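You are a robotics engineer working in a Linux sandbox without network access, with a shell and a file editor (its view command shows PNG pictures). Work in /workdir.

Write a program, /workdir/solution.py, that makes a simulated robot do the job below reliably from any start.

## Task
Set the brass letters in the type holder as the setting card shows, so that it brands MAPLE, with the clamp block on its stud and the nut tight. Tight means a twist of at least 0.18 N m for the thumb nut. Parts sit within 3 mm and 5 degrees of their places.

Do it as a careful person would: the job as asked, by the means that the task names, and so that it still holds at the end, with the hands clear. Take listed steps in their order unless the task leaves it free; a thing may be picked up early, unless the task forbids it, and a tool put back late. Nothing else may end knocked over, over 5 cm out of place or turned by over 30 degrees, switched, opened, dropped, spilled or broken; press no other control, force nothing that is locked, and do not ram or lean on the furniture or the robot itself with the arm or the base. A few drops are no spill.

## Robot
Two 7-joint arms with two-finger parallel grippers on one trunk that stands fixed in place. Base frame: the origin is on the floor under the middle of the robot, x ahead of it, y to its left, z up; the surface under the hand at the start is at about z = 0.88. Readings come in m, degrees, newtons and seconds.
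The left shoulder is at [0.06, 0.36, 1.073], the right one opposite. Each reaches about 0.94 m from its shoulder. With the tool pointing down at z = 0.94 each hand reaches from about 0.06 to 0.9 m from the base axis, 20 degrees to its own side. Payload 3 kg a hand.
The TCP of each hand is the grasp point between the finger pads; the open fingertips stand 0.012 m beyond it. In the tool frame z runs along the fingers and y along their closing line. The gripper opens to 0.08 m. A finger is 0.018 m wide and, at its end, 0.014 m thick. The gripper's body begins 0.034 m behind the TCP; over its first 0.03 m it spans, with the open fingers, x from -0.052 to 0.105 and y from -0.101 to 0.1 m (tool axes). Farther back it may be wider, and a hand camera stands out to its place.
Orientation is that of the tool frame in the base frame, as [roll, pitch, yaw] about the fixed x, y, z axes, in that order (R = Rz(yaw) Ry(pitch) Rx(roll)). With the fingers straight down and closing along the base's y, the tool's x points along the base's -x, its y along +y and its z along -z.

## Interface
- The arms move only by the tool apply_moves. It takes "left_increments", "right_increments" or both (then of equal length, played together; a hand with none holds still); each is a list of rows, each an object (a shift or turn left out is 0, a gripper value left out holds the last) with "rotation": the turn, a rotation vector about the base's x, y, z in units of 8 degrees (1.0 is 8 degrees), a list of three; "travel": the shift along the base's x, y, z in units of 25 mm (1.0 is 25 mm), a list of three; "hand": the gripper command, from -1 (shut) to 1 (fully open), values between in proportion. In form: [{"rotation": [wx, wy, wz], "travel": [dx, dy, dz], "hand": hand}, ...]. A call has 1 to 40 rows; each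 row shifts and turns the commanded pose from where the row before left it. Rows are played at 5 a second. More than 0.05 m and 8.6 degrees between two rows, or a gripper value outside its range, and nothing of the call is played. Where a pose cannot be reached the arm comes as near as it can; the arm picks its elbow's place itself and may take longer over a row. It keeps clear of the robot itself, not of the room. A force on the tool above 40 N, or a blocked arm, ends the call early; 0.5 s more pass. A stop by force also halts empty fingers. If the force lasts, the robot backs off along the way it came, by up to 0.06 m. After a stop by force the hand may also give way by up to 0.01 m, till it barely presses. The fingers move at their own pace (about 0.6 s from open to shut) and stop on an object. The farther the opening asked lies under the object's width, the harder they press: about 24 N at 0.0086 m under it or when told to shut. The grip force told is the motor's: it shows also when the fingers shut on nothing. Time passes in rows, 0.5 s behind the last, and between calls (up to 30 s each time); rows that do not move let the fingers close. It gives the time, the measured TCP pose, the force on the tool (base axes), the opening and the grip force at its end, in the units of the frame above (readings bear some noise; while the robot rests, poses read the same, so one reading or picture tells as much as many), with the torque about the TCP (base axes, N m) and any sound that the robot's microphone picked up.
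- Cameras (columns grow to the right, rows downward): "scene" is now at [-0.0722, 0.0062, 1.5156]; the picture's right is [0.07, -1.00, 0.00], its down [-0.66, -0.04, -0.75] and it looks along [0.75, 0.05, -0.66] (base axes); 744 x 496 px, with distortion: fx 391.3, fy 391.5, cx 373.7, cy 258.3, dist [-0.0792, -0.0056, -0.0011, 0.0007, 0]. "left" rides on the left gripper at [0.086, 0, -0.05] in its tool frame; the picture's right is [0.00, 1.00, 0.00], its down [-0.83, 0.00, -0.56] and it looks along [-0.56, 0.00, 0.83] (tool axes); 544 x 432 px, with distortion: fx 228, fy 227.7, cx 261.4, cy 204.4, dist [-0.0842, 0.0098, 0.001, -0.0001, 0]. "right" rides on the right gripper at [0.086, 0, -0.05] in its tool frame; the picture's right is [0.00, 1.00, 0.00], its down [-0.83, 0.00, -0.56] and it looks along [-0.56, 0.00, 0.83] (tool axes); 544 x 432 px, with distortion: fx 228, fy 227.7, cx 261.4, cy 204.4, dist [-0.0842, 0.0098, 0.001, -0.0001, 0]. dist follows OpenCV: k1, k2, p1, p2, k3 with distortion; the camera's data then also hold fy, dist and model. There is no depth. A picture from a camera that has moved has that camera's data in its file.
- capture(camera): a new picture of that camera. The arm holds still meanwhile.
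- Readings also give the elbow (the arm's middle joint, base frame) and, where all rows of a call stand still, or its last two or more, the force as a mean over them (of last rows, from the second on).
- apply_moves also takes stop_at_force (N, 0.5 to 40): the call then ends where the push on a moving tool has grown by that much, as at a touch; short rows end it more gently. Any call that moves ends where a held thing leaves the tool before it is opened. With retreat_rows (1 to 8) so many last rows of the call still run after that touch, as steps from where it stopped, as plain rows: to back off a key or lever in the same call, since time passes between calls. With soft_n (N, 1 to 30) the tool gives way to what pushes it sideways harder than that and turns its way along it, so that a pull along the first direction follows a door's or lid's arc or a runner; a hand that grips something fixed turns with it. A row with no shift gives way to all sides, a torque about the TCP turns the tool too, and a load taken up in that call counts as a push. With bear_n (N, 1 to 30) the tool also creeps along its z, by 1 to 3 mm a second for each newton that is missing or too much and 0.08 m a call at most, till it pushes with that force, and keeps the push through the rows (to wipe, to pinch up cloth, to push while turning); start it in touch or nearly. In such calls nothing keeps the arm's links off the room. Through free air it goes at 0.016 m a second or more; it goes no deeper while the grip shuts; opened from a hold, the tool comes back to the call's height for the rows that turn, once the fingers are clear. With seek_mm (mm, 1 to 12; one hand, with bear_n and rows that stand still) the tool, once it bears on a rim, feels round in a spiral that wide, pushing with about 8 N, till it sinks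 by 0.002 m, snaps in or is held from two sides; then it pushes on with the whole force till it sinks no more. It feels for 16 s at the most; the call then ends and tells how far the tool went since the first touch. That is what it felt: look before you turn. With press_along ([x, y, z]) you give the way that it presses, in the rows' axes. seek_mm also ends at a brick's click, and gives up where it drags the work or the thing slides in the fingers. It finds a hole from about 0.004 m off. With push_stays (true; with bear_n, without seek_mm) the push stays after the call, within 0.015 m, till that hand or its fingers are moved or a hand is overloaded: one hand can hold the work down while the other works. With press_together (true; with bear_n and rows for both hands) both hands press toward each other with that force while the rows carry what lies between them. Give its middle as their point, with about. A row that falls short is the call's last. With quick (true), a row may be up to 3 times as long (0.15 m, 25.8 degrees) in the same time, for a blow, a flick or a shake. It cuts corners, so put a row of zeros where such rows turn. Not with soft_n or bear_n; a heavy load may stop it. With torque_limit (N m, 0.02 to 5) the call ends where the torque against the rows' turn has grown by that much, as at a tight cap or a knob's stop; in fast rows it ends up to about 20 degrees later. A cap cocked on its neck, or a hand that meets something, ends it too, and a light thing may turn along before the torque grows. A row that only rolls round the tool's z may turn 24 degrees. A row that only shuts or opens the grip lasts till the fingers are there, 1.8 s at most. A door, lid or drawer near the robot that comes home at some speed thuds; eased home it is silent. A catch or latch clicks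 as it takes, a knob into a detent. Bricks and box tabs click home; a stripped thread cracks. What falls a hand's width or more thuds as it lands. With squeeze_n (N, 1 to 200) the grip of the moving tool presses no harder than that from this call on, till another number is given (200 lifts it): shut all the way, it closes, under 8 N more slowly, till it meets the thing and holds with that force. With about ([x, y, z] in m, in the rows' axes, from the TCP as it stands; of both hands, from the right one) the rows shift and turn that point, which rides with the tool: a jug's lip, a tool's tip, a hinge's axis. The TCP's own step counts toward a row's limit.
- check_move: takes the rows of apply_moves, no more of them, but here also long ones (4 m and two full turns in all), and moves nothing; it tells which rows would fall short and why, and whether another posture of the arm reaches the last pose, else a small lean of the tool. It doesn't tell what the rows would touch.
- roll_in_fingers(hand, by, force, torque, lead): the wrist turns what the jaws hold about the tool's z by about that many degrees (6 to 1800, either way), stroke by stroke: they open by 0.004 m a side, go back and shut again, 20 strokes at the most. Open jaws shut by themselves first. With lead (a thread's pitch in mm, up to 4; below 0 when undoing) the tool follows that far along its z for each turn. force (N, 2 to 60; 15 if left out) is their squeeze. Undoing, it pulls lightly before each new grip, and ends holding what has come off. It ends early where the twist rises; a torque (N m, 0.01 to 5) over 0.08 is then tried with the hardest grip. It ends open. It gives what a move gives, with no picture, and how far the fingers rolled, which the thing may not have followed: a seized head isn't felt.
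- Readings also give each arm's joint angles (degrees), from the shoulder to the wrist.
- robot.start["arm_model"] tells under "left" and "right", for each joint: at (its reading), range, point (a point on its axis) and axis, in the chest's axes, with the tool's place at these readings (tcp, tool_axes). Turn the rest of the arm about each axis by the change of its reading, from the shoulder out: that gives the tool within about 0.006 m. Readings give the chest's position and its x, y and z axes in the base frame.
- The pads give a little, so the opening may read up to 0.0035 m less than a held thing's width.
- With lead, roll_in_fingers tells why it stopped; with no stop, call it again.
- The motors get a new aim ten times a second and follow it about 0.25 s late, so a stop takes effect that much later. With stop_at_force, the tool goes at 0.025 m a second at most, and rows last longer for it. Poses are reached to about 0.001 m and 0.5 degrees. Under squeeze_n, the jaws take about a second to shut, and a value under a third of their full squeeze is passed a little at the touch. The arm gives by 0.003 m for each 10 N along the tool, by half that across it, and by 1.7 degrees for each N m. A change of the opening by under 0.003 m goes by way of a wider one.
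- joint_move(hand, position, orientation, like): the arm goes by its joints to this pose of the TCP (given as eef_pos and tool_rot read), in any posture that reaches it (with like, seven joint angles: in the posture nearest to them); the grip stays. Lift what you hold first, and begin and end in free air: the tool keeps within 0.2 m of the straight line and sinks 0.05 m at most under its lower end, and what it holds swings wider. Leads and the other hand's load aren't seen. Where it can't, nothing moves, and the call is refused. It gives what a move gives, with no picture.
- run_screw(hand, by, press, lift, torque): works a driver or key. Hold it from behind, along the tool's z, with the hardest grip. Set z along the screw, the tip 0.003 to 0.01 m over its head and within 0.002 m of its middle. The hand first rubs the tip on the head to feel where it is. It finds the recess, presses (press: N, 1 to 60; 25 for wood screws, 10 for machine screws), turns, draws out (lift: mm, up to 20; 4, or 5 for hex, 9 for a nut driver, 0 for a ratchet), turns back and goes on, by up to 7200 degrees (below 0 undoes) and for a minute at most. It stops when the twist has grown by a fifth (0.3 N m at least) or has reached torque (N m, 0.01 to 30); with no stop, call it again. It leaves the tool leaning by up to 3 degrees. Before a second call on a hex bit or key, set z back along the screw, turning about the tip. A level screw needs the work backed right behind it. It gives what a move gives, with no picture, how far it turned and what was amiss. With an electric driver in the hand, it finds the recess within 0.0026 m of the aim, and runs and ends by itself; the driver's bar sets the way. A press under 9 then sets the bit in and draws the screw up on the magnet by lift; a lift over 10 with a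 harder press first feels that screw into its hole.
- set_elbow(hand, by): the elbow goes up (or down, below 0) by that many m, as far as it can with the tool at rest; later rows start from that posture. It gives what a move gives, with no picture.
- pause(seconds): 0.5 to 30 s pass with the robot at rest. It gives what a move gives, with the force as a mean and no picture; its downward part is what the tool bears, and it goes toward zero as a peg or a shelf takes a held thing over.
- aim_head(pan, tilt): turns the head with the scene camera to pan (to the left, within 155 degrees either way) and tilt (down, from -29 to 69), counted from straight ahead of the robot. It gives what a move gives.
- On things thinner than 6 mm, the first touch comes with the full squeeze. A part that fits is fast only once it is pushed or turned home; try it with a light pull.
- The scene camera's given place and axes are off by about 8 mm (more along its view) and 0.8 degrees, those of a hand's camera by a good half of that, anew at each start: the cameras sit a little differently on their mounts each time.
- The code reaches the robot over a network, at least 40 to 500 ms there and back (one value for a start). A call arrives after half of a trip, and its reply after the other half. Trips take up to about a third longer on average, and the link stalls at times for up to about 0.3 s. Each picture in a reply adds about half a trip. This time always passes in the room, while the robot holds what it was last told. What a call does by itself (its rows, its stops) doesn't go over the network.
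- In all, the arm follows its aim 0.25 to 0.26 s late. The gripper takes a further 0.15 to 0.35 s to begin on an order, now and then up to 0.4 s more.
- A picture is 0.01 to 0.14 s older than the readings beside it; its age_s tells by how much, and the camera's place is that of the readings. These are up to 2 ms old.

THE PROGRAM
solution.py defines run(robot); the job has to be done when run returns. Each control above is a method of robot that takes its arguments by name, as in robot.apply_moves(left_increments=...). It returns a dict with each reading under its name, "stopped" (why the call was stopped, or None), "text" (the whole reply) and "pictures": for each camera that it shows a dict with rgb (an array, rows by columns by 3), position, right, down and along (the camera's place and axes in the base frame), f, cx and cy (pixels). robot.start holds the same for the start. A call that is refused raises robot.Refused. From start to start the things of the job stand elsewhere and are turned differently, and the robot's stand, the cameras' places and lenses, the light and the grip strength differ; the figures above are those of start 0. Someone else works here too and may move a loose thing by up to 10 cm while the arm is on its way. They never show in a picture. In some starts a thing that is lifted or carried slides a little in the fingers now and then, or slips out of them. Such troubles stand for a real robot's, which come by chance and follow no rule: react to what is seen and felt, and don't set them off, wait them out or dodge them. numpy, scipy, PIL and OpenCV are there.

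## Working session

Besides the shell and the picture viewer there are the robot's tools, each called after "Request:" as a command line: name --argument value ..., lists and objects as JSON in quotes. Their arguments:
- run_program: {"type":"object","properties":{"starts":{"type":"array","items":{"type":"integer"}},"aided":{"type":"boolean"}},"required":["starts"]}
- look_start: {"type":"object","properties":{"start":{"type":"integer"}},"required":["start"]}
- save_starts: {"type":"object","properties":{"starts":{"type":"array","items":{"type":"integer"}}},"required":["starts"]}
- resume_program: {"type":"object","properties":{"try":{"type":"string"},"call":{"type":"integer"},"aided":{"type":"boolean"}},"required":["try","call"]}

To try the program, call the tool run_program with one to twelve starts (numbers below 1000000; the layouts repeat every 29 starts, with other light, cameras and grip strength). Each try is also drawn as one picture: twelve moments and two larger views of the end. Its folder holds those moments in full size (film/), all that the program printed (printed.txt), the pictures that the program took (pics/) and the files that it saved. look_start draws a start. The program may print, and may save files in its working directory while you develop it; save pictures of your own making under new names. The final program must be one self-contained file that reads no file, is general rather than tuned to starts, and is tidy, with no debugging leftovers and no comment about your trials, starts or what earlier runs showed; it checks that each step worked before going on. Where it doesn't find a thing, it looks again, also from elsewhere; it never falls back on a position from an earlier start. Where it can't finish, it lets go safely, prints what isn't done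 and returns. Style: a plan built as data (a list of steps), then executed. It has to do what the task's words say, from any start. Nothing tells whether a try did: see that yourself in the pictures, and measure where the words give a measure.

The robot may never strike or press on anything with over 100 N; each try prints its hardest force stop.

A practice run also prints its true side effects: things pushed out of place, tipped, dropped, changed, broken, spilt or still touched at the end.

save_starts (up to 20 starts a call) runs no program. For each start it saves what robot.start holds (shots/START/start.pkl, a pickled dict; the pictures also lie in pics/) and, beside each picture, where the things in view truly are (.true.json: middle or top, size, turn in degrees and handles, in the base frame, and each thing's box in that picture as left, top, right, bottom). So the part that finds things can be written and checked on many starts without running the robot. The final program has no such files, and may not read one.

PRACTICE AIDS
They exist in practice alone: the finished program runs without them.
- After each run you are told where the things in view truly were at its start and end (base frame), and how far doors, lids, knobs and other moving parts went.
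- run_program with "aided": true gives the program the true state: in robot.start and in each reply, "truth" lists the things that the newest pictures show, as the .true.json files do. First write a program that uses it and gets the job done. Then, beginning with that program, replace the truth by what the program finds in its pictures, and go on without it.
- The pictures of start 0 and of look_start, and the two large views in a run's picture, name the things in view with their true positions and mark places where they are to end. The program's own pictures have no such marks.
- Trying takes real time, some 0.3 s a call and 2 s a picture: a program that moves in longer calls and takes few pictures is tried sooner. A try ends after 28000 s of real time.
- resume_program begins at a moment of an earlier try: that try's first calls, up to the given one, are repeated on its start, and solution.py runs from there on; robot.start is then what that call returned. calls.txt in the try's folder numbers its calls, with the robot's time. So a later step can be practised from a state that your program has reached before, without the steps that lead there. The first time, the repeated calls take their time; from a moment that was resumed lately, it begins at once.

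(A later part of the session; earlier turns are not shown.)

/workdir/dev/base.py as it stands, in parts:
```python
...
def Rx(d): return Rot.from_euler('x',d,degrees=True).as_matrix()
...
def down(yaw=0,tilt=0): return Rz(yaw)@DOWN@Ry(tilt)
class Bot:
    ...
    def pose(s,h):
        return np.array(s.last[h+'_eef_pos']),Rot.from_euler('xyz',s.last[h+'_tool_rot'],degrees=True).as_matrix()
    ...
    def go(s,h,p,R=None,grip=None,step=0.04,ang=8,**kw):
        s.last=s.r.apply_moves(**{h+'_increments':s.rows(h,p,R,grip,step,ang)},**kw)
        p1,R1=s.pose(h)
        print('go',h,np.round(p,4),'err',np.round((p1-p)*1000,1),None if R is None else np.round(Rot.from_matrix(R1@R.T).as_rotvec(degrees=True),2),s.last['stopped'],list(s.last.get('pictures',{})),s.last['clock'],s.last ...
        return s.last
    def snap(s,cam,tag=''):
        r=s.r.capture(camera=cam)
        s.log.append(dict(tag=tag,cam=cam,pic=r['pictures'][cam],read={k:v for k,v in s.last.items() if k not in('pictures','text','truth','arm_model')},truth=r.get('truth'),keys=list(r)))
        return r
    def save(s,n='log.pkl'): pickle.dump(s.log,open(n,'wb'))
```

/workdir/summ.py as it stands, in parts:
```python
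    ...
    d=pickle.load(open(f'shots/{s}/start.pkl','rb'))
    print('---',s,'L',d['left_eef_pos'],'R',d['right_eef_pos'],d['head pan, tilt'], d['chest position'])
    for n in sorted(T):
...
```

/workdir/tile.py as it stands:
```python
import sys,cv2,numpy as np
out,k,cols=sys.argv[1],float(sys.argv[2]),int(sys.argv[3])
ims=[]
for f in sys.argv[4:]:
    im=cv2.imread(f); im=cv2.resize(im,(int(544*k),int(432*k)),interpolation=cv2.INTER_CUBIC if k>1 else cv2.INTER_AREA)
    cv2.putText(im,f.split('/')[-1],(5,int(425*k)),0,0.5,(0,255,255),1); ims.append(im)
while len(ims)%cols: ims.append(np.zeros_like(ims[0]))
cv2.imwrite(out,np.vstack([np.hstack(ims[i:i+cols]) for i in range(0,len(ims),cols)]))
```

View /workdir/v/a.png

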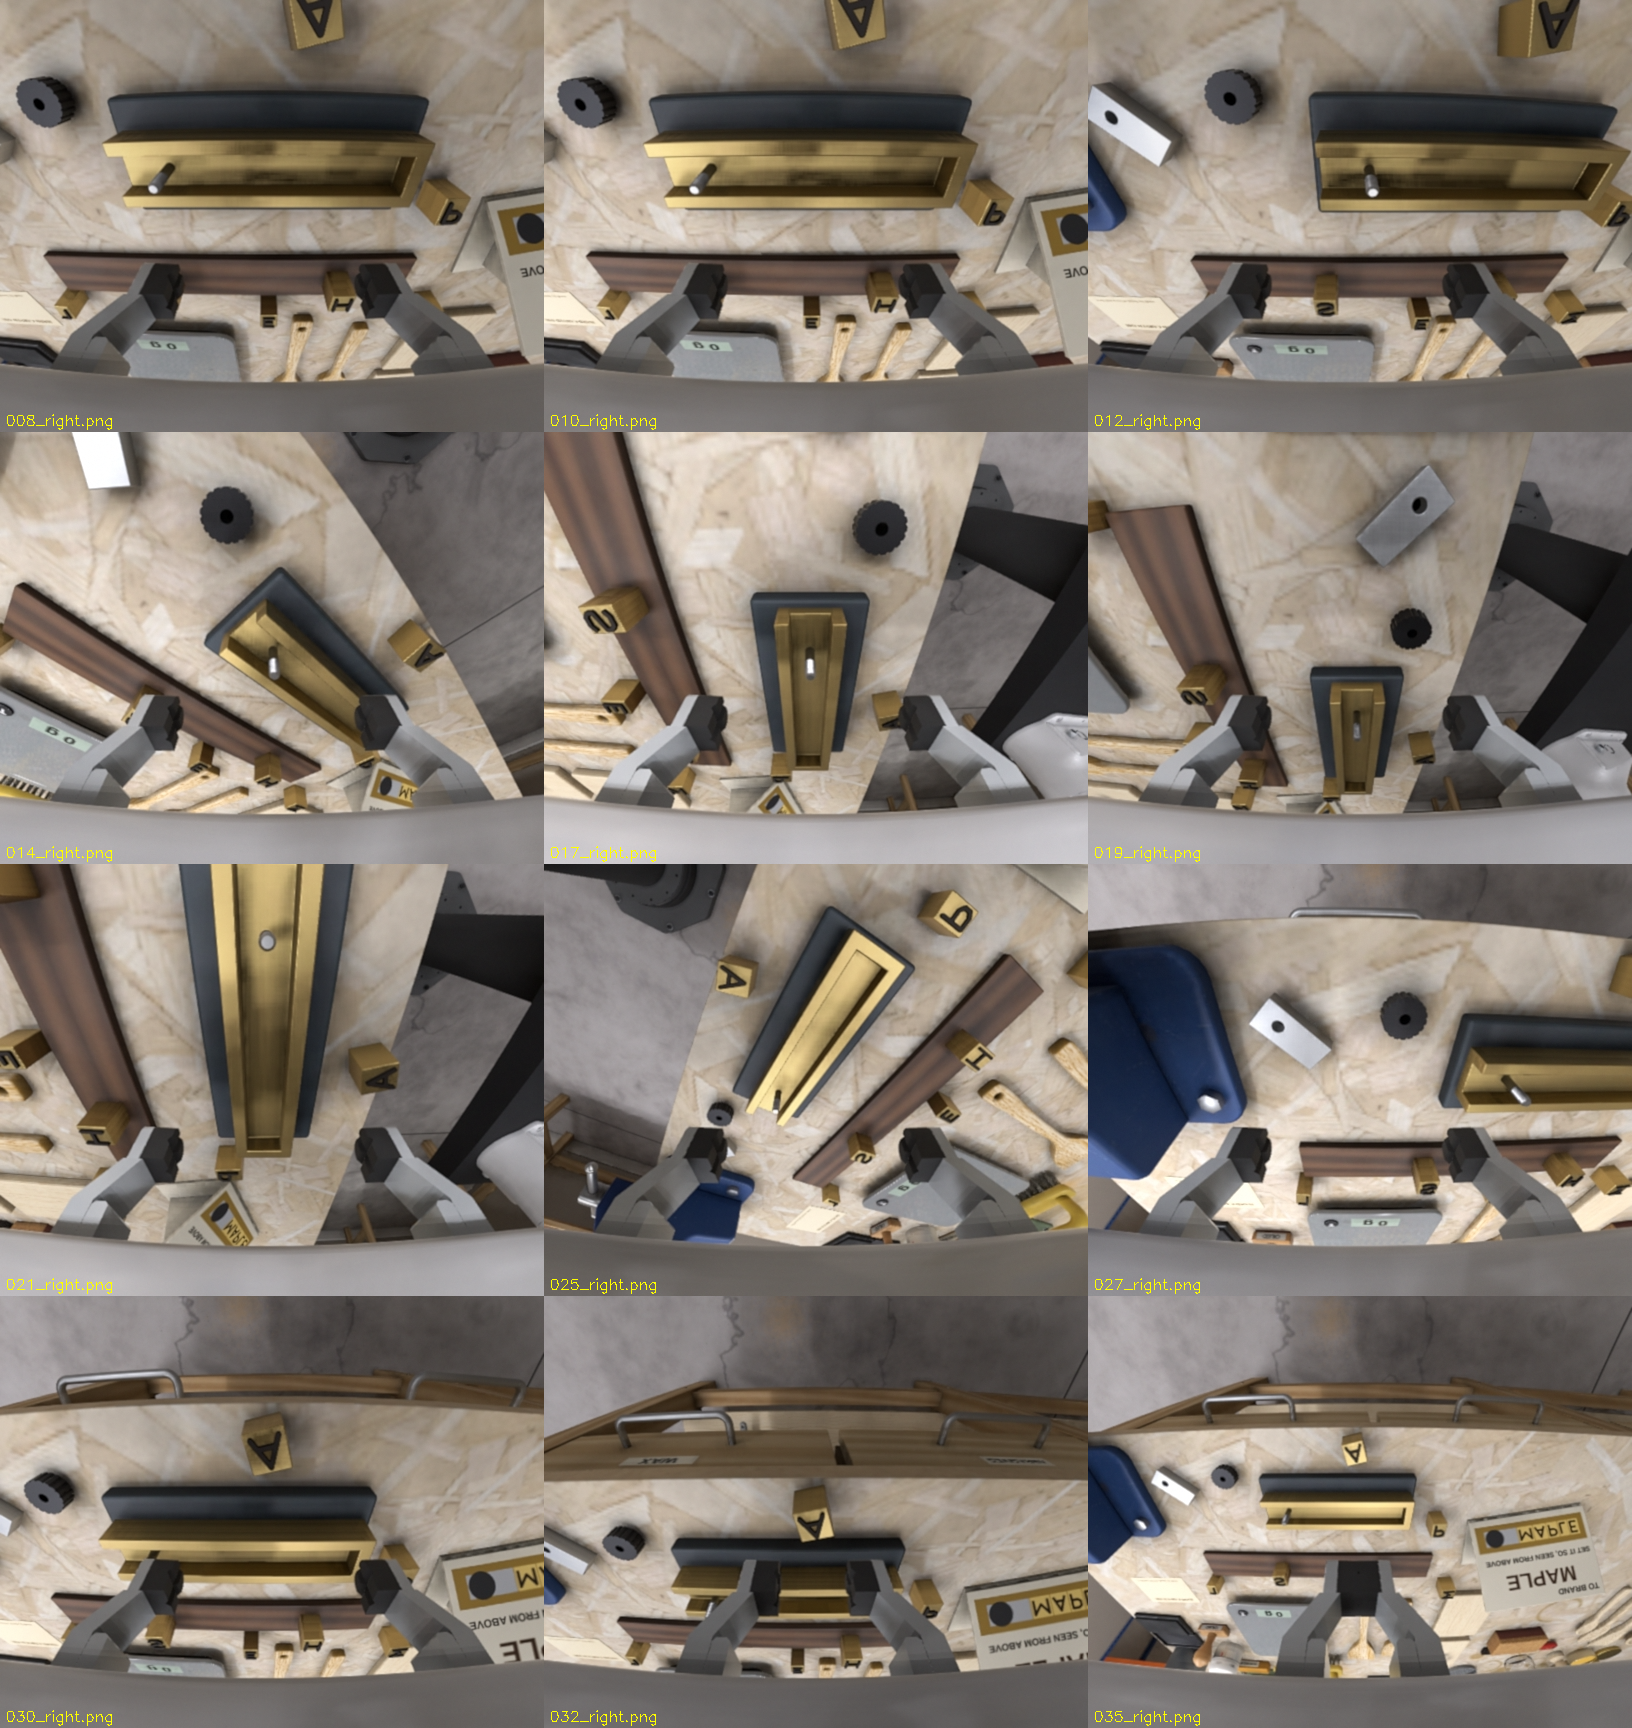

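```bash
cd /workdir; cat > dev/geo.py <<'E'
import numpy as np, cv2, pickle
from scipy.spatial.transform import Rotation as Rot
from scipy.optimize import least_squares
class Cam:
    def __init__(s,pic):
        s.rgb=pic['rgb']; s.p=np.array(pic['position'],float); R=np.array([pic['right'],pic['down'],pic['along']],float).T
        u,_,v=np.linalg.svd(R); s.R=u@v
        s.K=np.array([[pic['f'],0,pic['cx']],[0,pic['fy'],pic['cy']],[0,0,1]]); s.d=np.array(pic['dist'],float)
    def corrected(s,c):
        o=object.__new__(Cam); o.__dict__=dict(s.__dict__); o.p=s.p+s.R@c[:3]; o.R=s.R@Rot.from_rotvec(c[3:6]).as_matrix(); return o
    def proj(s,P):
        q=(np.asarray(P,float)-s.p)@s.R; x=q[...,0]/q[...,2]; y=q[...,1]/q[...,2]; r=x*x+y*y; k1,k2,p1,p2,k3=s.d
        a=1+r*(k1+r*(k2+r*k3))
        return np.stack([s.K[0,0]*(x*a+2*p1*x*y+p2*(r+2*x*x))+s.K[0,2],s.K[1,1]*(y*a+p1*(r+2*y*y)+2*p2*x*y)+s.K[1,2]],-1)
    def norm(s,uv):
        n=cv2.undistortPointsIter(np.asarray(uv,float).reshape(-1,1,2),s.K,s.d,None,None,(3,50,1e-9)).reshape(-1,2)
        return np.c_[n,np.ones(len(n))]
    def ray(s,uv): return s.norm(uv)@s.R.T
    def hit(s,uv,z):
        d=s.ray(uv); return s.p+d*((z-s.p[2])/d[:,2])[:,None]
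    def ortho(s,o,ex,ey,nx,ny,res):
        X,Y=np.meshgrid((np.arange(nx)-(nx-1)/2)*res,(np.arange(ny)-(ny-1)/2)*res)
        P=np.array(o)+X[...,None]*np.array(ex)+Y[...,None]*np.array(ey)
        m=s.proj(P).astype(np.float32); m[((P-s.p)@s.R[:,2])<0.01]=-100
        return cv2.remap(s.rgb,m[...,0],m[...,1],cv2.INTER_CUBIC),P
E
cat > dev/ba.py <<'E'
import sys; sys.path.insert(0,'dev')
from geo import *
L=pickle.load(open(sys.argv[1],'rb')); h=sys.argv[2]
L=[l for l in L if l['cam']==h]
cams=[Cam(l['pic']) for l in L]
for l,c in zip(L,cams):
    p=np.array(l['read'][h+'_eef_pos']);R=Rot.from_euler('xyz',l['read'][h+'_tool_rot'],degrees=True).as_matrix()
    print(np.round(R.T@(c.p-p)*1000,2),np.round(Rot.from_matrix(R.T@c.R).as_rotvec(degrees=True),2),l['pic']['age_s'],l['pic']['position'])
sift=cv2.SIFT_create(contrastThreshold=0.008)
F=[]
for c in cams:
    ctr=c.hit([[261,170]],0.88)[0]
    im,P=c.ortho(ctr,[0,-1,0],[-1,0,0],700,700,0.0006)
    uv=c.proj(P); m=(uv[...,0]>10)&(uv[...,0]<534)&(uv[...,1]>8)&(uv[...,1]<258)&(P[...,0]>0.53)
    k,d=sift.detectAndCompute(cv2.cvtColor(im,cv2.COLOR_RGB2GRAY),m.astype(np.uint8))
    xy=np.array([q.pt for q in k]); W=ctr+np.c_[-(xy[:,1]-349.5),-(xy[:,0]-349.5),0*xy[:,0]]*0.0006
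    F.append((W,c.proj(W),d))
M=[]
for i in range(len(cams)):
    for j in range(i+2,len(cams)):
        mm=cv2.BFMatcher().knnMatch(F[i][2],F[j][2],k=2)
        g=[(a.queryIdx,a.trainIdx) for a,b in mm if a.distance<0.7*b.distance and np.linalg.norm(F[i][0][a.queryIdx]-F[j][0][a.trainIdx])<0.02]
        if len(g)>5:
            g=np.array(g); M.append((i,j,cams[i].norm(F[i][1][g[:,0]]),cams[j].norm(F[j][1][g[:,1]])))
print(len(M),sum(len(m[2]) for m in M))
def hit(c,n,z): d=n@c.R.T; return (c.p+d*((z-c.p[2])/d[:,2])[:,None])[:,:2]
def res(x):
    cc=[c.corrected(x) for c in cams]
    return np.concatenate([(hit(cc[i],a,0.88)-hit(cc[j],b,0.88)).ravel() for i,j,a,b in M])*1000
x=np.zeros(6)
for fs in [2,0.7,0.3]:
    x=least_squares(res,x,loss='cauchy',f_scale=fs,x_scale=1e-3).x
    r=res(x); print(x[:3]*1000,np.degrees(x[3:]),np.median(abs(r)))
cc=[c.corrected(x) for c in cams]
for i,j,a,b in M:
    r=(hit(cc[i],a,0.88)-hit(cc[j],b,0.88))*1000
    if len(r)>25: print(i,j,len(r),np.round(np.median(r,0),2),end=' | ')
np.save(sys.argv[1]+h+'.npy',x)
E
python3 dev/ba.py runs/003_start0/log.pkl right
```

```text
[ 87.3    1.06 -50.  ] [-26.85 -26.76  87.17] 0.104 [0.5673 0.0213 1.1494]
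[ 87.7   0.8 -50.3] [-26.8  -26.82  87.26] 0.072 [0.5688 0.0195 1.0519]
[ 87.2   0.8 -50.8] [-26.83 -26.86  87.25] 0.105 [0.5479 0.0207 1.0118]
[ 87.5   0.9 -50.4] [-26.8  -26.83  87.24] 0.091 [0.5478 0.0219 1.0109]
[ 87.5    0.19 -50.6 ] [-26.81 -26.85  87.24] 0.077 [ 0.5476 -0.0409  1.0088]
[ 86.51   1.13 -50.51] [-26.78 -26.82  87.33] 0.085 [ 0.5426 -0.1     1.0101]
[ 85.39   1.35 -50.25] [-26.78 -26.87  87.23] 0.104 [ 0.6024 -0.1238  1.0106]
[ 86.01   0.96 -50.4 ] [-26.83 -26.83  87.27] 0.079 [ 0.6049 -0.188   1.0116]
[ 84.58   1.02 -50.5 ] [-26.8  -26.96  87.12] 0.078 [ 0.6024 -0.0426  1.0053]
[ 87.46  -0.99 -50.15] [-26.85 -26.72  87.11] 0.094 [0.5608 0.0961 1.0511]
[ 87.3   1.  -50.2] [-26.83 -26.9   87.33] 0.089 [ 0.5163 -0.1311  1.011 ]
[ 87.39   0.37 -50.35] [-26.86 -26.71  87.17] 0.084 [0.4924 0.0399 1.0003]
[ 87.4    0.53 -50.4 ] [-26.82 -26.86  87.17] 0.103 [0.4477 0.0377 0.9997]
[ 87.63   0.42 -50.41] [-26.78 -26.73  87.25] 0.095 [0.4493 0.0384 1.0988]
77 6513
[-2.88891013  4.62484098 -1.60430846] [-0.32633407 -0.12026358 -0.32273126] 0.44637983935236214
[-2.9425149   4.64998518 -1.6517885 ] [-0.32922581 -0.10857721 -0.31001456] 0.43970229488232704
[-2.97932813  4.67110989 -1.66677458] [-0.32864713 -0.10211299 -0.29622438] 0.4377943422111119
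0 2 171 [-0.24  0.76] | 0 3 194 [0.16 0.43] | 0 4 182 [0.16 1.33] | 0 5 114 [0.22 0.85] | 0 6 80 [0.59 0.23] | 0 7 81 [0.31 1.17] | 0 8 52 [-0.24 -0.7 ] | 0 9 89 [0.39 0.04] | 0 10 94 [0.41 0.51] | 0 11 140 [0.37 0.06] | 0 12 92 [0.37 0.14] | 0 13 216 [0.5  0.77] | 1 3 262 [-0.66  0.06] | 1 4 188 [-0.6  1. ] | 1 5 133 [-0.52  0.43] | 1 6 107 [-0.22 -0.09] | 1 7 98 [-0.51  0.74] | 1 8 53 [-0.97 -1.06] | 1 9 91 [-0.5  -0.35] | 1 10 102 [-0.43  0.09] | 1 11 125 [-0.33 -0.34] | 1 12 67 [-0.29 -0.26] | 1 13 141 [-0.17  0.38] | 2 4 201 [0.43 0.47] | 2 5 130 [ 0.51 -0.23] | 2 6 88 [ 0.83 -0.58] | 2 7 84 [0.49 0.04] | 2 8 60 [ 0.06 -0.88] | 2 9 65 [ 0.81 -0.18] | 2 10 110 [ 0.55 -0.54] | 2 11 118 [ 0.27 -0.4 ] | 2 12 52 [0.18 0.34] | 2 13 125 [0.7  0.15] | 3 5 133 [0.17 0.15] | 3 6 91 [ 0.42 -0.2 ] | 3 7 90 [0.19 0.51] | 3 8 56 [-0.27 -0.72] | 3 9 73 [ 0.27 -0.09] | 3 10 99 [ 0.2  -0.18] | 3 11 118 [-0.02 -0.06] | 3 12 61 [-0.05  0.35] | 3 13 115 [0.37 0.46] | 4 6 106 [ 0.41 -0.97] | 4 7 115 [ 0.05 -0.31] | 4 8 43 [-0.21 -1.44] | 4 9 56 [ 0.3  -0.94] | 4 10 129 [ 0.04 -0.97] | 4 11 65 [-0.13 -0.93] | 4 12 41 [-0.21 -0.31] | 4 13 99 [ 0.3  -0.46] | 5 7 131 [-0.07  0.36] | 5 10 118 [-0.01 -0.4 ] | 5 11 54 [-0.18 -0.5 ] | 5 13 69 [0.44 0.07] | 6 8 32 [-0.25 -0.58] | 6 9 28 [ 0.03 -0.08] | 6 10 62 [-0.29  0.12] | 6 11 26 [-0.45 -0.12] | 6 13 35 [0.1  0.57] | 7 10 84 [ 0.07 -0.73] | 7 11 33 [-0.08 -0.76] | 7 13 38 [ 0.39 -0.24] | 9 12 28 [-0.14  0.34] | 9 13 48 [0.03 0.63] | 10 13 56 [0.14 0.4 ] | 11 13 101 [0.31 0.66] | 
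```

```bash
cd /workdir; cat > dev/ex2.py <<'E'
def run(robot):
    b=Bot(robot); h='right'
    H=np.array([0.605,0.02,0.9])
    def show(t,tgt): print('   ',t,b.last['clock'],np.round((b.pose(h)[0]-tgt)*1000,1),b.last[h+'_tool_rot'],b.last[h+'_contact_force'])
    def still(n=1):
        b.last=robot.apply_moves(**{h+'_increments':[{}]*n})
    b.go('left',[0.45,0.45,1.2],down())
    tgt=H+[0.03,0,0.08]
    b.go(h,tgt,down())
    for i in range(3): b.last=robot.pause(seconds=0.5); show('pause',tgt)
    for i in range(2): still(); show('still',tgt)
    for d in [[.3,0,0]]*4+[[0,.3,0]]*4+[[-1,0,0]]*2+[[0,-1,0]]*2+[[0,0,-.5]]*3:
        b.last=robot.apply_moves(**{h+'_increments':[{'travel':[v/25 for v in d]},{}]}); show(str(d),tgt)
    for off,yaw,tilt in [([0.05,0,0.12],0,0),([0.03,0,0.06],0,0),([0.0,-0.06,0.06],45,0),([0.0,-0.06,0.06],90,0),([0.0,0.0,0.07],90,0),([0.0,0.06,0.07],90,0),([-0.03,0.0,0.08],140,0),([0,0,0.12],0,-25),([0.08,0,0.1],0,25),([0,-0.03,0.1],-60,0),([0,-0.03,0.09],-90,0),([0.03,-0.12,0.06],0,0),([0.15,0.04,0.06],0,0),([0.18,-0.13,0.06],0,0),([0.1,0.11,0.09],0,0)]:
        tgt=H+off
        b.go(h,tgt,down(yaw,tilt)); still(2); show('still',tgt); b.snap(h)
    b.go(h,[0.5,-0.15,1.15],down(0),grip=0.022)
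    b.go('left',[0.45,0.35,1.15],down())
    for yaw in (0,90,180):
        b.go(h,[0.45,-0.05,1.2],down(yaw)); still(2); b.snap('scene')
    b.go(h,[0.5,-0.12,1.15],down(0))
    b.go('left',[0.5,0.13,1.2],Rx(-90)@down(-90)); still(2); b.snap('left')
    b.go(h,[0.5,-0.12,1.15],down(90)); still(2); b.snap('left')
    b.save()
E
cat dev/base.py dev/ex2.py > solution.py
```

```text
(no output)
```

Request:
run_program --starts '[0]'

```text
start 0: the program ran to its end; ended at 101 s after 85 calls; force stops 0; side effects: none; picture: runs/004_start0/film.png
truly, at the start (base frame, m): letter e type middle [0.761, 0.023, 0.893], turned -90.0 degrees; letter l type middle [0.759, -0.18, 0.893], turned 84.0 degrees; letter p type middle [0.634, 0.138, 0.893], turned -88.0 degrees; letter a type middle [0.537, 0.038, 0.893], turned -76.0 degrees; letter m type middle [0.765, 0.183, 0.893], turned -175.0 degrees; clamp block middle [0.583, -0.17, 0.886], turned -134.0 degrees; thumb nut middle [0.57, -0.104, 0.887], turned 133.0 degrees; vice jaw middle [0.54, -0.3, 0.95], slid to 0.0 (shut 0.0, open 0.08); letter s type middle [0.72, -0.063, 0.901], turned -88.0 degrees; type board middle [0.72, -0.015, 0.884], turned -90.0 degrees; type holder middle [0.605, 0.02, 0.903], turned -90.0 degrees; bench scale tare button middle [0.834, -0.155, 0.899], slid to -0.0 (shut 0.0, open 0.002); vice screw bar middle [0.465, -0.3, 0.926], turned to 0.0 degrees (shut 0.0, open 200.0); setting card middle [0.666, 0.266, 0.922], turned -79.0 degrees; pasteboard care card middle [0.805, -0.3, 0.88], turned -86.0 degrees; letter h type middle [0.72, 0.081, 0.901], turned -92.0 degrees
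truly, at the end (base frame, m): letter e type middle [0.761, 0.023, 0.893], turned -90.0 degrees; letter l type middle [0.759, -0.18, 0.893], turned 84.0 degrees; letter p type middle [0.634, 0.138, 0.893], turned -88.0 degrees; letter a type middle [0.537, 0.038, 0.893], turned -76.0 degrees; letter m type middle [0.765, 0.183, 0.893], turned -175.0 degrees; clamp block middle [0.583, -0.17, 0.886], turned -134.0 degrees; thumb nut middle [0.57, -0.104, 0.887], turned 133.0 degrees; vice jaw middle [0.54, -0.3, 0.95], slid to 0.0 (shut 0.0, open 0.08); vice screw bar middle [0.465, -0.3, 0.926], turned to 0.0 degrees (shut 0.0, open 200.0); type holder middle [0.605, 0.02, 0.903], turned -90.0 degrees; letter s type middle [0.72, -0.063, 0.901], turned -88.0 degrees; type board middle [0.72, -0.015, 0.884], turned -90.0 degrees; setting card middle [0.666, 0.266, 0.922], turned -79.0 degrees; letter h type middle [0.72, 0.081, 0.901], turned -92.0 degrees; bench scale tare button middle [0.834, -0.155, 0.899], slid to -0.0 (shut 0.0, open 0.002); pasteboard care card middle [0.805, -0.3, 0.88], turned -86.0 degrees
truly, parts that move: vice jaw slides from 0 (shut) to 80 (open) mm: 0 at the start, 0 to 0 on the way, 0 at the end; bench scale tare button slides from 0 (shut) to 2 (open) mm: -0 at the start, -0 to -0 on the way, -0 at the end; vice screw bar turns from 0 (shut) to 200 (open) degrees: 0 at the start, 0 to 0 on the way, 0 at the end; wax drawer slides from 0 (shut) to 330 (open) mm: 0 at the start, 0 to 0 on the way, 0 at the end; abrasives drawer slides from 0 (shut) to 330 (open) mm: 0 at the start, 0 to 0 on the way, 0 at the end
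 0.0]
go right [ 0.605 -0.01   1.   ] err [0.4 0.4 0.8] [ 0.06 -0.31 -0.1 ] None [] 51.3 [-0.1, -0.1, 0.3] 0.0801 [31.3, 20.8, 1.7, 100.9, -0.9, 58.0, 93.4]
    still 52.3 [0.3 0.7 0.7] [179.8, 0.1, 120.2] [-0.4, 0.6, -0.1]
go right [ 0.605 -0.01   0.99 ] err [-0.6  0.6  1.1] [0.1 0.2 0. ] None [] 54.1 [0.0, 0.9, 0.3] 0.0801 [45.2, 22.0, -14.1, 101.3, 6.5, 57.6, 118.7]
    still 55.1 [-0.3  0.1  1.1] [-179.8, 0.0, 90.1] [0.5, -0.5, 0.1]
go right [ 0.635 -0.1    0.96 ] err [-0.5  0.1 -1.5] [-0.1  0.1  0.2] None [] 58.2 [-0.6, 0.4, 1.2] 0.0801 [27.6, 21.0, -3.5, 107.2, 1.5, 51.9, 23.2]
    still 59.2 [-0.4 -0.  -1.2] [-179.8, 0.0, 179.9] [0.9, -1.0, -0.1]
go right [0.755 0.06  0.96 ] err [-8.  -8.3 -0.5] [ 0.2  0.1 -0.1] None [] 61.4 [0.1, -0.3, -0.1] 0.0801 [31.2, 69.5, -1.2, 23.8, 1.4, 86.7, 30.8]
    still 62.3 [-7.9 -8.7 -1. ] [179.8, -0.2, 179.9] [0.3, 1.0, 0.5]
go right [ 0.785 -0.11   0.96 ] err [0.3 1.  3.4] [ 0.2 -0.1  0. ] None [] 65.1 [0.1, -0.3, 0.0] 0.0801 [20.3, 47.9, -2.1, 62.0, 1.7, 69.9, 18.3]
    still 66.9 [ 0.1 -0.3  3.4] [179.8, 0.1, 180.0] [-0.5, -0.6, -0.9]
go right [0.705 0.13  0.99 ] err [ 10.3 -36.2  -4.6] [-0.1 -0.   0. ] None [] 69.1 [0.2, 0.7, 0.9] 0.0801 [35.0, 67.1, -1.1, 24.3, 0.9, 88.6, 34.6]
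    still 70.1 [ 10.4 -36.4  -4.6] [-179.9, 0.0, -180.0] [0.3, -1.0, 0.8]
go right [ 0.5  -0.15  1.15] err [ 0.8  2.2 -1. ] [-0.2 -0.1 -0. ] None [] 74.0 [-0.1, -0.1, -0.3] 0.0214 [30.1, -12.8, -4.0, 121.2, -1.2, 71.5, 26.6]
go left [0.45 0.35 1.15] err [-1.9  2.  -0.5] [0.1 0.  0. ] None [] 75.3 [1.2, -0.4, -0.3] 0.0797 [0.1, -30.9, 0.9, 137.4, 0.4, 73.5, 0.8]
go right [ 0.45 -0.05  1.2 ] err [ 0.6 -1.2 -1.2] [-0.3 -0.1 -0. ] None [] 76.9 [-0.9, 1.0, 0.6] 0.0214 [34.3, -11.6, 3.7, 112.7, 0.5, 78.9, 37.9]
go right [ 0.45 -0.05  1.2 ] err [1.  0.  0.5] [-0.1 -0.1  0. ] None [] 81.2 [0.8, 0.3, 0.2] 0.0214 [40.2, -11.4, -1.6, 112.3, -0.5, 79.1, -51.3]
go right [ 0.45 -0.05  1.2 ] err [-0.9  1.   0.8] [-0.  -0.2 -0.1] None [] 86.1 [-0.3, -0.2, -0.7] 0.0214 [46.3, -11.8, -6.9, 112.6, -1.5, 79.0, -140.1]
go right [ 0.5  -0.12  1.15] err [ 1.6 -0.6  1.2] [ 0.2 -0.1  0.3] None [] 92.4 [-0.1, 0.0, 0.0] 0.0214 [29.5, -10.5, -1.0, 118.6, -0.1, 71.8, 28.2]
go left [0.5  0.13 1.2 ] err [1.4 0.1 0.2] [ 0.02 -0.4   0.  ] None [] 96.0 [-0.3, 0.1, 0.2] 0.0797 [77.2, -35.4, -62.3, 138.8, 73.4, 57.3, -121.6]
go right [ 0.5  -0.12  1.15] err [-0.4  1.  -0.7] [-0.1 -0.2  0. ] None [] 100.1 [0.3, 0.0, 0.0] 0.0214 [35.2, -10.8, -6.0, 119.1, -1.4, 71.5, -60.2]
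```

```bash
cd /workdir; head -62 runs/004_start0/printed.txt | cut -c1-170; python3 dev/ba.py runs/004_start0/log.pkl right | cut -c1-1500; ls runs/004_start0/pics | grep png | tail -6
```

```text
go left [0.45 0.45 1.2 ] err [ 0.3 -0.5  1.3] [-0.1 -0.1 -0.1] None [] 1.7 [-0.5, 0.0, -0.5] 0.0797 [-3.9, -29.1, -7.2, 128.3, -3.4, 80.6, -9.7]
go right [0.635 0.02  0.98 ] err [-1.1  2.4 -1.2] [-0.1  0.  -0.1] None [] 3.7 [-0.9, -0.2, -0.1] 0.0801 [26.6, 30.0, 8.7, 90.3, -5.1, 60.2, 36.7]
    pause 4.8 [-1.2  2.  -1.5] [180.0, 0.0, 180.0] [-0.2, 0.1, 0.1]
    pause 5.9 [-1.2  2.  -1.5] [180.0, 0.0, 180.0] [0.9, -0.6, 0.2]
    pause 6.9 [-1.2  2.  -1.5] [180.0, 0.0, 180.0] [-0.8, 0.6, 0.6]
    still 7.7 [-1.2  2.1 -1.5] [180.0, 0.0, 180.0] [-0.3, 0.1, -1.0]
    still 8.5 [-1.2  2.1 -1.5] [180.0, 0.0, 180.0] [0.2, -0.7, 0.6]
    [0.3, 0, 0] 9.5 [ 0.6  1.2 -1.3] [180.0, 0.0, 180.0] [-0.8, 1.3, -0.7]
    [0.3, 0, 0] 10.5 [ 0.5  1.3 -1.2] [180.0, 0.0, 180.0] [0.6, 0.4, -0.5]
    [0.3, 0, 0] 11.5 [ 0.5  1.2 -0.2] [180.0, 0.0, 180.0] [0.0, -0.4, -0.1]
    [0.3, 0, 0] 12.5 [ 0.5  1.2 -0.2] [180.0, 0.0, 180.0] [-0.3, 0.1, -0.5]
    [0, 0.3, 0] 13.5 [ 1.4  0.4 -0.4] [180.0, 0.0, 180.0] [-0.4, -0.4, -0.1]
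    [0, 0.3, 0] 14.4 [ 0.5  1.4 -0.2] [180.0, 0.0, 180.0] [0.6, -0.5, -0.6]
    [0, 0.3, 0] 15.4 [ 0.5  1.3 -0.3] [180.0, 0.0, 180.0] [0.5, 1.1, 0.2]
    [0, 0.3, 0] 16.4 [ 0.5  1.3 -0.3] [180.0, 0.0, 180.0] [0.1, -0.4, -0.6]
    [-1, 0, 0] 17.4 [ 0.5  1.3 -0.3] [180.0, 0.0, 180.0] [-0.6, 0.1, -1.2]
    [-1, 0, 0] 18.4 [-0.6  1.6 -1.1] [180.0, 0.0, 180.0] [0.4, 0.1, 0.1]
    [0, -1, 0] 19.4 [-0.9  0.5  0.4] [180.0, 0.0, 180.0] [-0.6, 0.3, -0.1]
    [0, -1, 0] 20.3 [-0.8 -0.5  0.1] [180.0, 0.0, 180.0] [0.7, -0.6, 0.1]
    [0, 0, -0.5] 21.3 [-0.7 -0.6 -1.1] [180.0, 0.0, 180.0] [0.3, 0.8, -0.6]
    [0, 0, -0.5] 22.3 [-0.6 -0.6 -1. ] [180.0, 0.0, 180.0] [0.2, 0.7, -0.2]
    [0, 0, -0.5] 23.3 [-0.6 -0.6 -1. ] [180.0, 0.0, 180.0] [0.2, 0.1, 0.0]
go right [0.655 0.02  1.02 ] err [-0.3 -1.1 -0.8] [ 0.   0.1 -0. ] None [] 24.2 [0.5, -0.4, 0.4] 0.0801 [25.9, 30.9, 8.5, 82.7, -4.7, 66.8, 35.1]
    still 25.2 [-0.4 -1.1 -0.8] [180.0, 0.0, 180.0] [0.4, 0.3, 0.4]
go right [0.635 0.02  0.96 ] err [0.3 1.1 0.2] [ 0. -0. -0.] None [] 26.3 [-0.4, -1.0, 0.5] 0.0801 [26.5, 31.1, 8.5, 91.3, -5.2, 58.0, 36.6]
    still 27.3 [0.4 1.1 0.4] [180.0, 0.0, 180.0] [0.0, -0.2, -0.4]
go right [ 0.605 -0.04   0.96 ] err [ 0.2 -0.8 -0.4] [ 0.14 -0.14  0.4 ] None [] 29.2 [0.2, 0.5, 0.0] 0.0801 [16.2, 21.7, 15.4, 107.1, -7.0, 52.0, -10.5]
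    still 30.2 [ 0.4 -0.8 -0.4] [179.9, 0.1, -134.9] [-0.3, -0.4, -0.1]
go right [ 0.605 -0.04   0.96 ] err [-1.3  0.9  0.2] [-0.  -0.  -0.1] None [] 32.1 [-0.4, -0.1, 0.3] 0.0801 [10.6, 22.4, 21.8, 106.9, -10.3, 52.6, -52.7]
    still 33.1 [-0.9  0.9  0.7] [180.0, 0.0, -90.3] [-0.7, 0.2, -0.9]
go right [0.605 0.02  0.97 ] err [0.7 0.  2.4] [-0.1 -0.   0.1] None [] 34.3 [0.2, -1.2, 0.1] 0.0801 [15.6, 27.5, 22.4, 97.4, -12.1, 57.5, -47.8]
    still 35.2 [0.4 0.5 2.4] [180.0, 0.0, -89.9] [0.0, 0.8, -0.5]
go right [0.605 0.08  0.97 ] err [-0.5 -0.1 -2.3] [-0.1 -0.   0.1] None [] 36.4 [0.1, -1.2, 0.7] 0.0801 [21.2, 34.3, 22.3, 87.4, -14.2, 61.1, -43.2]
    still 37.3 [-0.7  0.3 -2.8] [180.0, 0.0, -89.9] [-0.3, 0.4, 0.5]
go right [0.575 0.02  0.98 ] err [ 1.8 -0.3  1.4] [ 0.24 -0.33  0.3 ] None [] 39.5 [-0.6, -0.2, 0.2] 0.0801 [7.7, 24.1, 32.0, 103.6, -15.1, 56.1, -94.4]
    still 40.5 [ 2.  -0.5  1. ] [-179.7, -0.1, -40.0] [0.7, -0.5, -0.8]
go right [0.605 0.02  1.02 ] err [-1.  -1.  -0.4] [ 0.09  0.1  -0.16] None [] 44.8 [-0.5, -0.5, -1.2] 0.0801 [32.0, 14.7, 4.8, 113.1, -28.1, 35.0, 57.5]
    still 45.8 [-1.  -0.7 -0.1] [179.9, 24.9, -179.9] [0.3, 0.9, -0.6]
go right [0.685 0.02  1.   ] err [-7.6 -0.2  0. ] [-0.11 -4.9  -0.26] None [] 48.0 [-0.7, 0.2, 0.0] 0.0801 [24.4, 59.1, 11.7, 35.4, 0.4, 103.2, 32.2]
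    still 48.9 [-7.7 -0.2  0.5] [-179.9, -20.0, 179.7] [0.4, 0.1, 0.0]
go right [ 0.605 -0.01   1.   ] err [0.4 0.4 0.8] [ 0.06 -0.31 -0.1 ] None [] 51.3 [-0.1, -0.1, 0.3] 0.0801 [31.3, 20.8, 1.7, 100.9, -0.9, 58.0, 93.4]
    still 52.3 [0.3 0.7 0.7] [179.8, 0.1, 120.2] [-0.4, 0.6, -0.1]
go right [ 0.605 -0.01   0.99 ] err [-0.6  0.6  1.1] [0.1 0.2 0. ] None [] 54.1 [0.0, 0.9, 0.3] 0.0801 [45.2, 22.0, -14.1, 101.3, 6.5, 57.6, 118.7]
    still 55.1 [-0.3  0.1  1.1] [-179.8, 0.0, 90.1] [0.5, -0.5, 0.1]
go right [ 0.635 -0.1    0.96 ] err [-0.5  0.1 -1.5] [-0.1  0.1  0.2] None [] 58.2 [-0.6, 0.4, 1.2] 0.0801 [27.6, 21.0, -3.5, 107.2, 1.5, 51.9, 23.2]
    still 59.2 [-0.4 -0.  -1.2] [-179.8, 0.0, 179.9] [0.9, -1.0, -0.1]
go right [0.755 0.06  0.96 ] err [-8.  -8.3 -0.5] [ 0.2  0.1 -0.1] None [] 61.4 [0.1, -0.3, -0.1] 0.0801 [31.2, 69.5, -1.2, 23.8, 1.4, 86.7, 30.8]
    still 62.3 [-7.9 -8.7 -1. ] [179.8, -0.2, 179.9] [0.3, 1.0, 0.5]
go right [ 0.785 -0.11   0.96 ] err [0.3 1.  3.4] [ 0.2 -0.1  0. ] None [] 65.1 [0.1, -0.3, 0.0] 0.0801 [20.3, 47.9, -2.1, 62.0, 1.7, 69.9, 18.3]
    still 66.9 [ 0.1 -0.3  3.4] [179.8, 0.1, 180.0] [-0.5, -0.6, -0.9]
go right [0.705 0.13  0.99 ] err [ 10.3 -36.2  -4.6] [-0.1 -0.   0. ] None [] 69.1 [0.2, 0.7, 0.9] 0.0801 [35.0, 67.1, -1.1, 24.3, 0.9, 88.6, 34.6]
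    still 70.1 [ 10.4 -36.4  -4.6] [-179.9, 0.0, -180.0] [0.3, -1.0, 0.8]
go right [ 0.5  -0.15  1.15] err [ 0.8  2.2 -1. ] [-0.2 -0.1 -0. ] None [] 74.0 [-0.1, -0.1, -0.3] 0.0214 [30.1, -12.8, -4.0, 121.2, -1.2, 71.5, 26.6]
go left [0.45 0.35 1.15] err [-1.9  2.  -0.5] [0.1 0.  0. ] None [] 75.3 [1.2, -0.4, -0.3] 0.0797 [0.1, -30.9, 0.9, 137.4, 0.4, 73.5, 0.8]
go right [ 0.45 -0.05  1.2 ] err [ 0.6 -1.2 -1.2] [-0.3 -0.1 -0. ] None [] 76.9 [-0.9, 1.0, 0.6] 0.0214 [34.3, -11.6, 3.7, 112.7, 0.5, 78.9, 37.9]
go right [ 0.45 -0.05  1.2 ] err [1.  0.  0.5] [-0.1 -0.1  0. ] None [] 81.2 [0.8, 0.3, 0.2] 0.0214 [40.2, -11.4, -1.6, 112.3, -0.5, 79.1, -51.3]
go right [ 0.45 -0.05  1.2 ] err [-0.9  1.   0.8] [-0.  -0.2 -0.1] None [] 86.1 [-0.3, -0.2, -0.7] 0.0214 [46.3, -11.8, -6.9, 112.6, -1.5, 79.0, -140.1]
go right [ 0.5  -0.12  1.15] err [ 1.6 -0.6  1.2] [ 0.2 -0.1  0.3] None [] 92.4 [-0.1, 0.0, 0.0] 0.0214 [29.5, -10.5, -1.0, 118.6, -0.1, 71.8, 28.2]
go left [0.5  0.13 1.2 ] err [1.4 0.1 0.2] [ 0.02 -0.4   0.  ] None [] 96.0 [-0.3, 0.1, 0.2] 0.0797 [77.2, -35.4, -62.3, 138.8, 73.4, 57.3, -121.6]
go right [ 0.5  -0.12  1.15] err [-0.4  1.  -0.7] [-0.1 -0.2  0. ] None [] 100.1 [0.3, 0.0, 0.0] 0.0214 [35.2, -10.8, -6.0, 119.1, -1.4, 71.5, -60.2]
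[ 87.3   0.8 -50.6] [-26.83 -26.84  87.25] 0.09 [0.5673 0.0197 1.0698]
[ 87.5   0.6 -50.5] [-26.83 -26.83  87.26] 0.078 [0.5479 0.0217 1.0109]
[ 86.6    1.09 -50.35] [-26.82 -26.91  87.15] 0.086 [ 0.5435 -0.1015  1.0098]
[ 85.41   1.35 -50.3 ] [-26.81 -26.88  87.2 ] 0.104 [ 0.6023 -0.1245  1.011 ]
[ 85.7    0.95 -50.1 ] [-26.8  -26.91  87.15] 0.079 [ 0.6046 -0.0652  1.0225]
[ 85.5    1.25 -50.3 ] [-26.82 -26.91  87.15] 0.087 [ 0.6032 -0.0052  1.0175]
[ 85.02   0.14 -50.35] [-26.76 -26.94  87.18] 0.095 [ 0.6418 -0.0354  1.0315]
[ 87.51   0.86 -50.87] [-26.72 -26.91  87.25] 0.101 [0.5032 0.0199 1.0292]
[ 87.42   0.57 -50.12] [-26.84 -26.8   87.21] 0.092 [0.6123 0.0208 1.0775]
[ 87.56  -0.53 -50.56] [-26.81 -26.78  87.24] 0.082 [0.5606 0.0661 1.0511]
[ 86.8   -1.52 -50.29] [-26.72 -26.79  87.25] 0.087 [0.6032 0.0769 1.0414]
[ 87.6    0.57 -50.4 ] [-26.82 -26.78  87.21] 0.097 [ 0.547  -0.0991  1.0092]
[ 87.38   0.72 -50.69] [-26.81 -26.8   87.23] 0.091 [0.6599 0.052  1.01  ]
[ 87.51   0.38 -50.35] [-26.81 -26.85  87.2 ] 0.098 [ 0.6975 -0.1101  1.0136]
[ 87.5    0.51 -50.6 ] [-26.81 -26.83  87.25] 0.089 [0.6279 0.0942 1.036 ]
84 6374
[-3.00624856  5.10804421 -1.52681715] [-0.20743381 -0.0743717  -0.16211774] 0.25202925739171295
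[-3.02749045  5.05002888 -1.58176268] [-0.23297862 -0.0701215  -0.15926106] 0.25053557729810133
[-3.03675782  5.03331399 -1.594131  ] [-0.2388925  -0.06804318 -0.15885699] 0.2508064687599884
0 2 141 [-0.03 -0.05] | 0 3 105 [ 0.29 -0.17] | 0 4 100 [0.15 0.25] | 0 5 77 [ 0.18 -0.04] | 0 6 92 [ 0.37 -0.05] | 0 7 254 [0.1  0.18] | 0 8 304 [ 0.32 -0.28] | 0 9 145 [ 0.21 -0.08] | 0 10 107 [ 0.48 -0.  ] | 0 11 135 [ 0.22 -0.04] | 0 12 104 [ 0.2  -0.15] | 0 14 96 [0.32 0.02] | 1 3 89 [ 0.08 -0.02] | 1 4 65 [-0.02  0.38] | 1 5 44 [0.03 0.04] | 1 6 55 [0.13 0.03] | 1 7 186 [-0.09  0.31] | 1 8 206 [ 0.09 -0.21] | 1 9 99 [ 0.14 -0.06] | 1 10 50 [ 0.3  -0.03] | 1 11 133 [-0.04  0.11] | 1 12 35 [-0.07 -0.13] | 1 14 46 [ 0.08 -0.01] | 2 4 41 [0.26 0.36] | 2 6 28 [0.19 0.14] | 2 7 85 [0.2  0.15] | 2 8 126 [ 0.31 -0.31] | 2 9 43 [ 0.37 -0.15] | 2 10 30 [ 0.55 -0.15] | 2 11 179 [0.17 0.03] | 3 6 40 [-0.02  0.13] | 3 7 47 [-0.17  0.32] | 3 8 107 [-0.04 -0.2 ] | 3 9 55 [ 0.   -0.01] | 3 10 51 [0.19 0.08] | 3 11 85 [-0.16  0.13] | 3 12 54 [-0.03 -0.03] | 3 14 40 [0.04 0.02] | 4 6 65 [ 0.24 -0.26] | 4 8 80 [ 0.13 -0.51] | 4 9 82 [ 0.08 -0.34] | 4 10 71 [ 0.3  -0.28] | 4 11 66 [ 0.02 -0.35] | 4 12 75 [ 0.03 -0.36] | 4 14 76 [ 0.18 -0.28] | 5 8 53 [ 0.14 -0.23] | 5 9 64 [-0.08 -0.12] | 5 10 60 [0.16 0.03] | 5 11 31 [-0.09 -0.12] | 5 12 76 [ 0.02 -0.18] | 5 14 65 [ 0.19 -0.01] | 6 8 93 [-0.13 -0.24] | 6 9 81 [-0.12 -0.1 ] | 6 10 57 [0.01 0.  ] | 6 11 60 [-0.15 -0.12] | 6 12 58 [-0.2  -0.17] | 6 14 51 [-0.03  0.1 ] | 7 9 82 [ 0.24 -0.22] | 7 10 37 [ 0.11 -0.17] | 7 11 71 [ 0.03 -0.11] | 7 14 39 [ 0.14 -0.23] | 8 10 75 [0.04 0.15] | 8 11 142 [-0.09  0.33] | 8 12 62 [-0.16  0.01] | 8 14 90 
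078_right.png
085_scene.png
088_scene.png
091_scene.png
096_left.png
100_left.png
```

```bash
cd /workdir; P=runs/004_start0/pics; python3 tile.py v/a.png 1.3 2 $P/096_left.png $P/100_left.png $P/088_scene.png $P/091_scene.png
```

```text
(no output)
```

View /workdir/v/a.png

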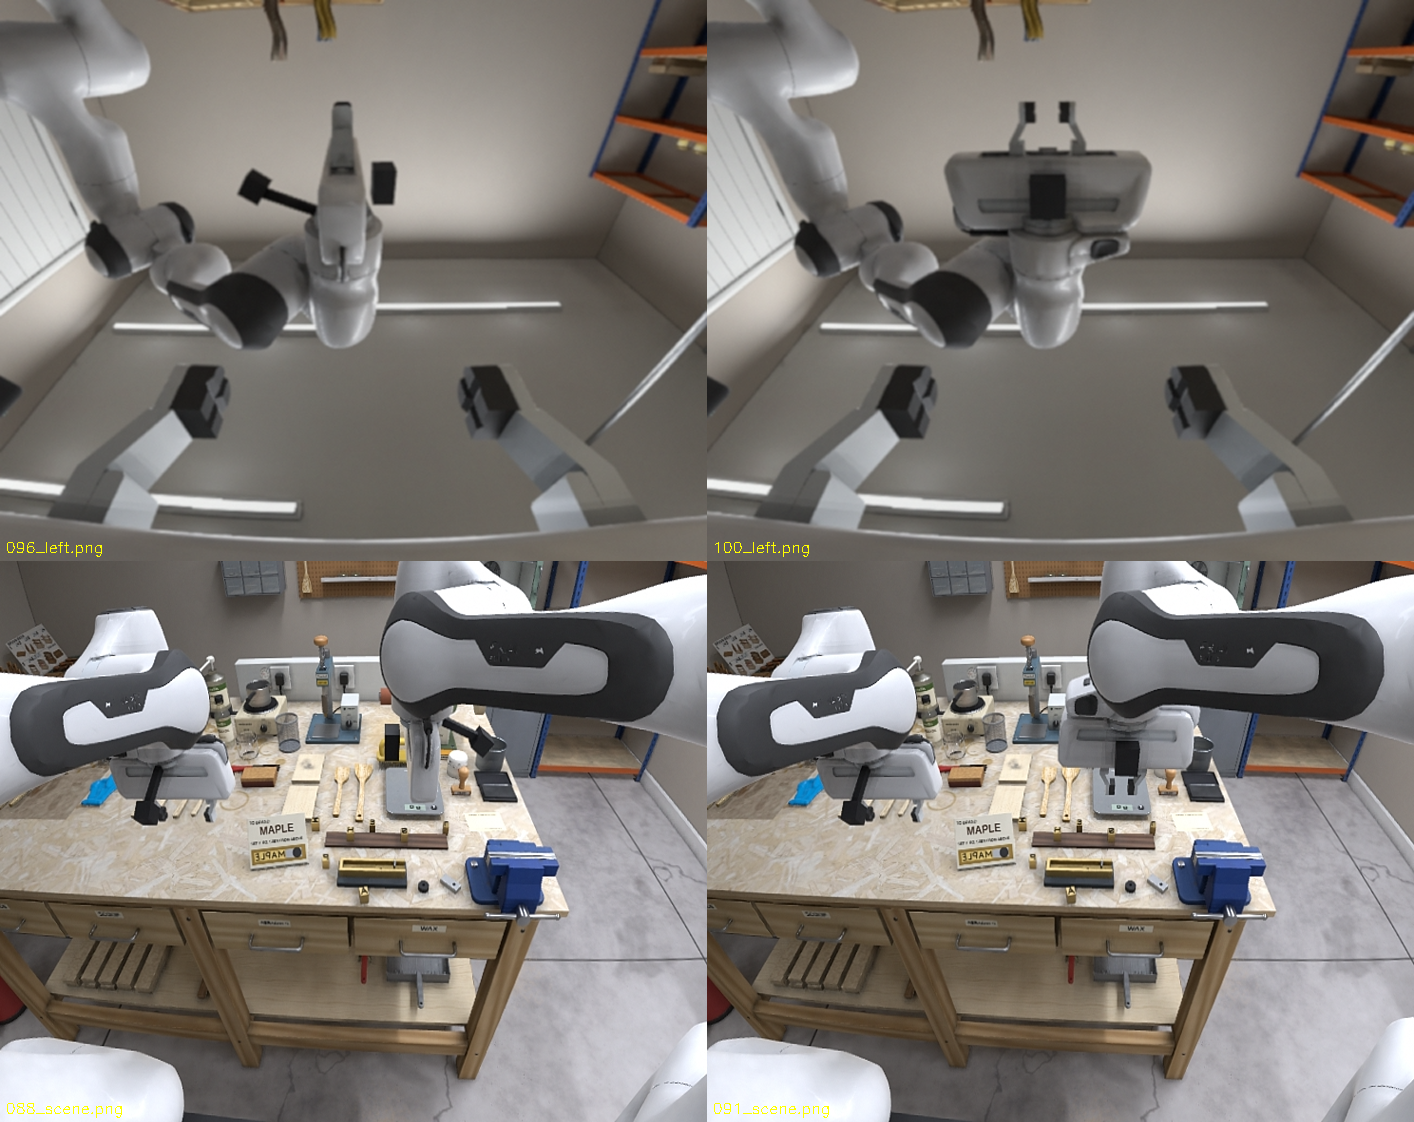

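```bash
cd /workdir; cat > dev/m1.py <<'E'
import sys; sys.path.insert(0,'dev')
from geo import *
L=pickle.load(open('runs/004_start0/log.pkl','rb'))
def grid(im,res,step,ox=0,oy=0,sy=1):
    im=im.copy(); h,w=im.shape[:2]; ov=im.copy()
    for k in range(-40,41):
        x=int(round((w-1)/2+(k*step-ox)/res)); y=int(round((h-1)/2+(k*step-oy)/res))
        if 0<=x<w: cv2.line(ov,(x,0),(x,h),(255,0,0),1); cv2.putText(im,str(int(k*step*1000)),(x-10,12),0,0.35,(255,255,0),1)
        if 0<=y<h: cv2.line(ov,(0,y),(w,y),(255,0,0),1); cv2.putText(im,str(int(sy*k*step*1000)),(0,y),0,0.35,(255,255,0),1)
    return cv2.addWeighted(im,0.8,ov,0.2,0)
out=[]
for l,ax in zip(L[-2:],(0,1)):
    c=Cam(l['pic']); p=np.array(l['read']['right_eef_pos']);R=Rot.from_euler('xyz',l['read']['right_tool_rot'],degrees=True).as_matrix()
    im,_=c.ortho(p-0.06*R[:,2],R[:,ax],R[:,2],800,640,0.0003); out.append(grid(im,0.0003,0.01,0,-0.06))
cv2.imwrite('v/a.png',np.hstack(out)[...,::-1])
x=np.load('runs/004_start0/log.pklright.npy')
cams=[Cam(l['pic']).corrected(x) for l in L if l['cam']=='right']
out=[]
for i,z in [(0,0.89),(0,0.9),(0,0.91),(5,0.89),(5,0.9),(5,0.91)]:
    im,_=cams[i].ortho([0.605,0.02,z],[0,-1,0],[-1,0,0],800,400,0.00025); out.append(grid(im,0.00025,0.01))
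cv2.imwrite('v/b.png',np.hstack([np.vstack(out[:3]),np.vstack(out[3:])])[...,::-1])
E
python3 dev/m1.py
```

```text
(no output)
```

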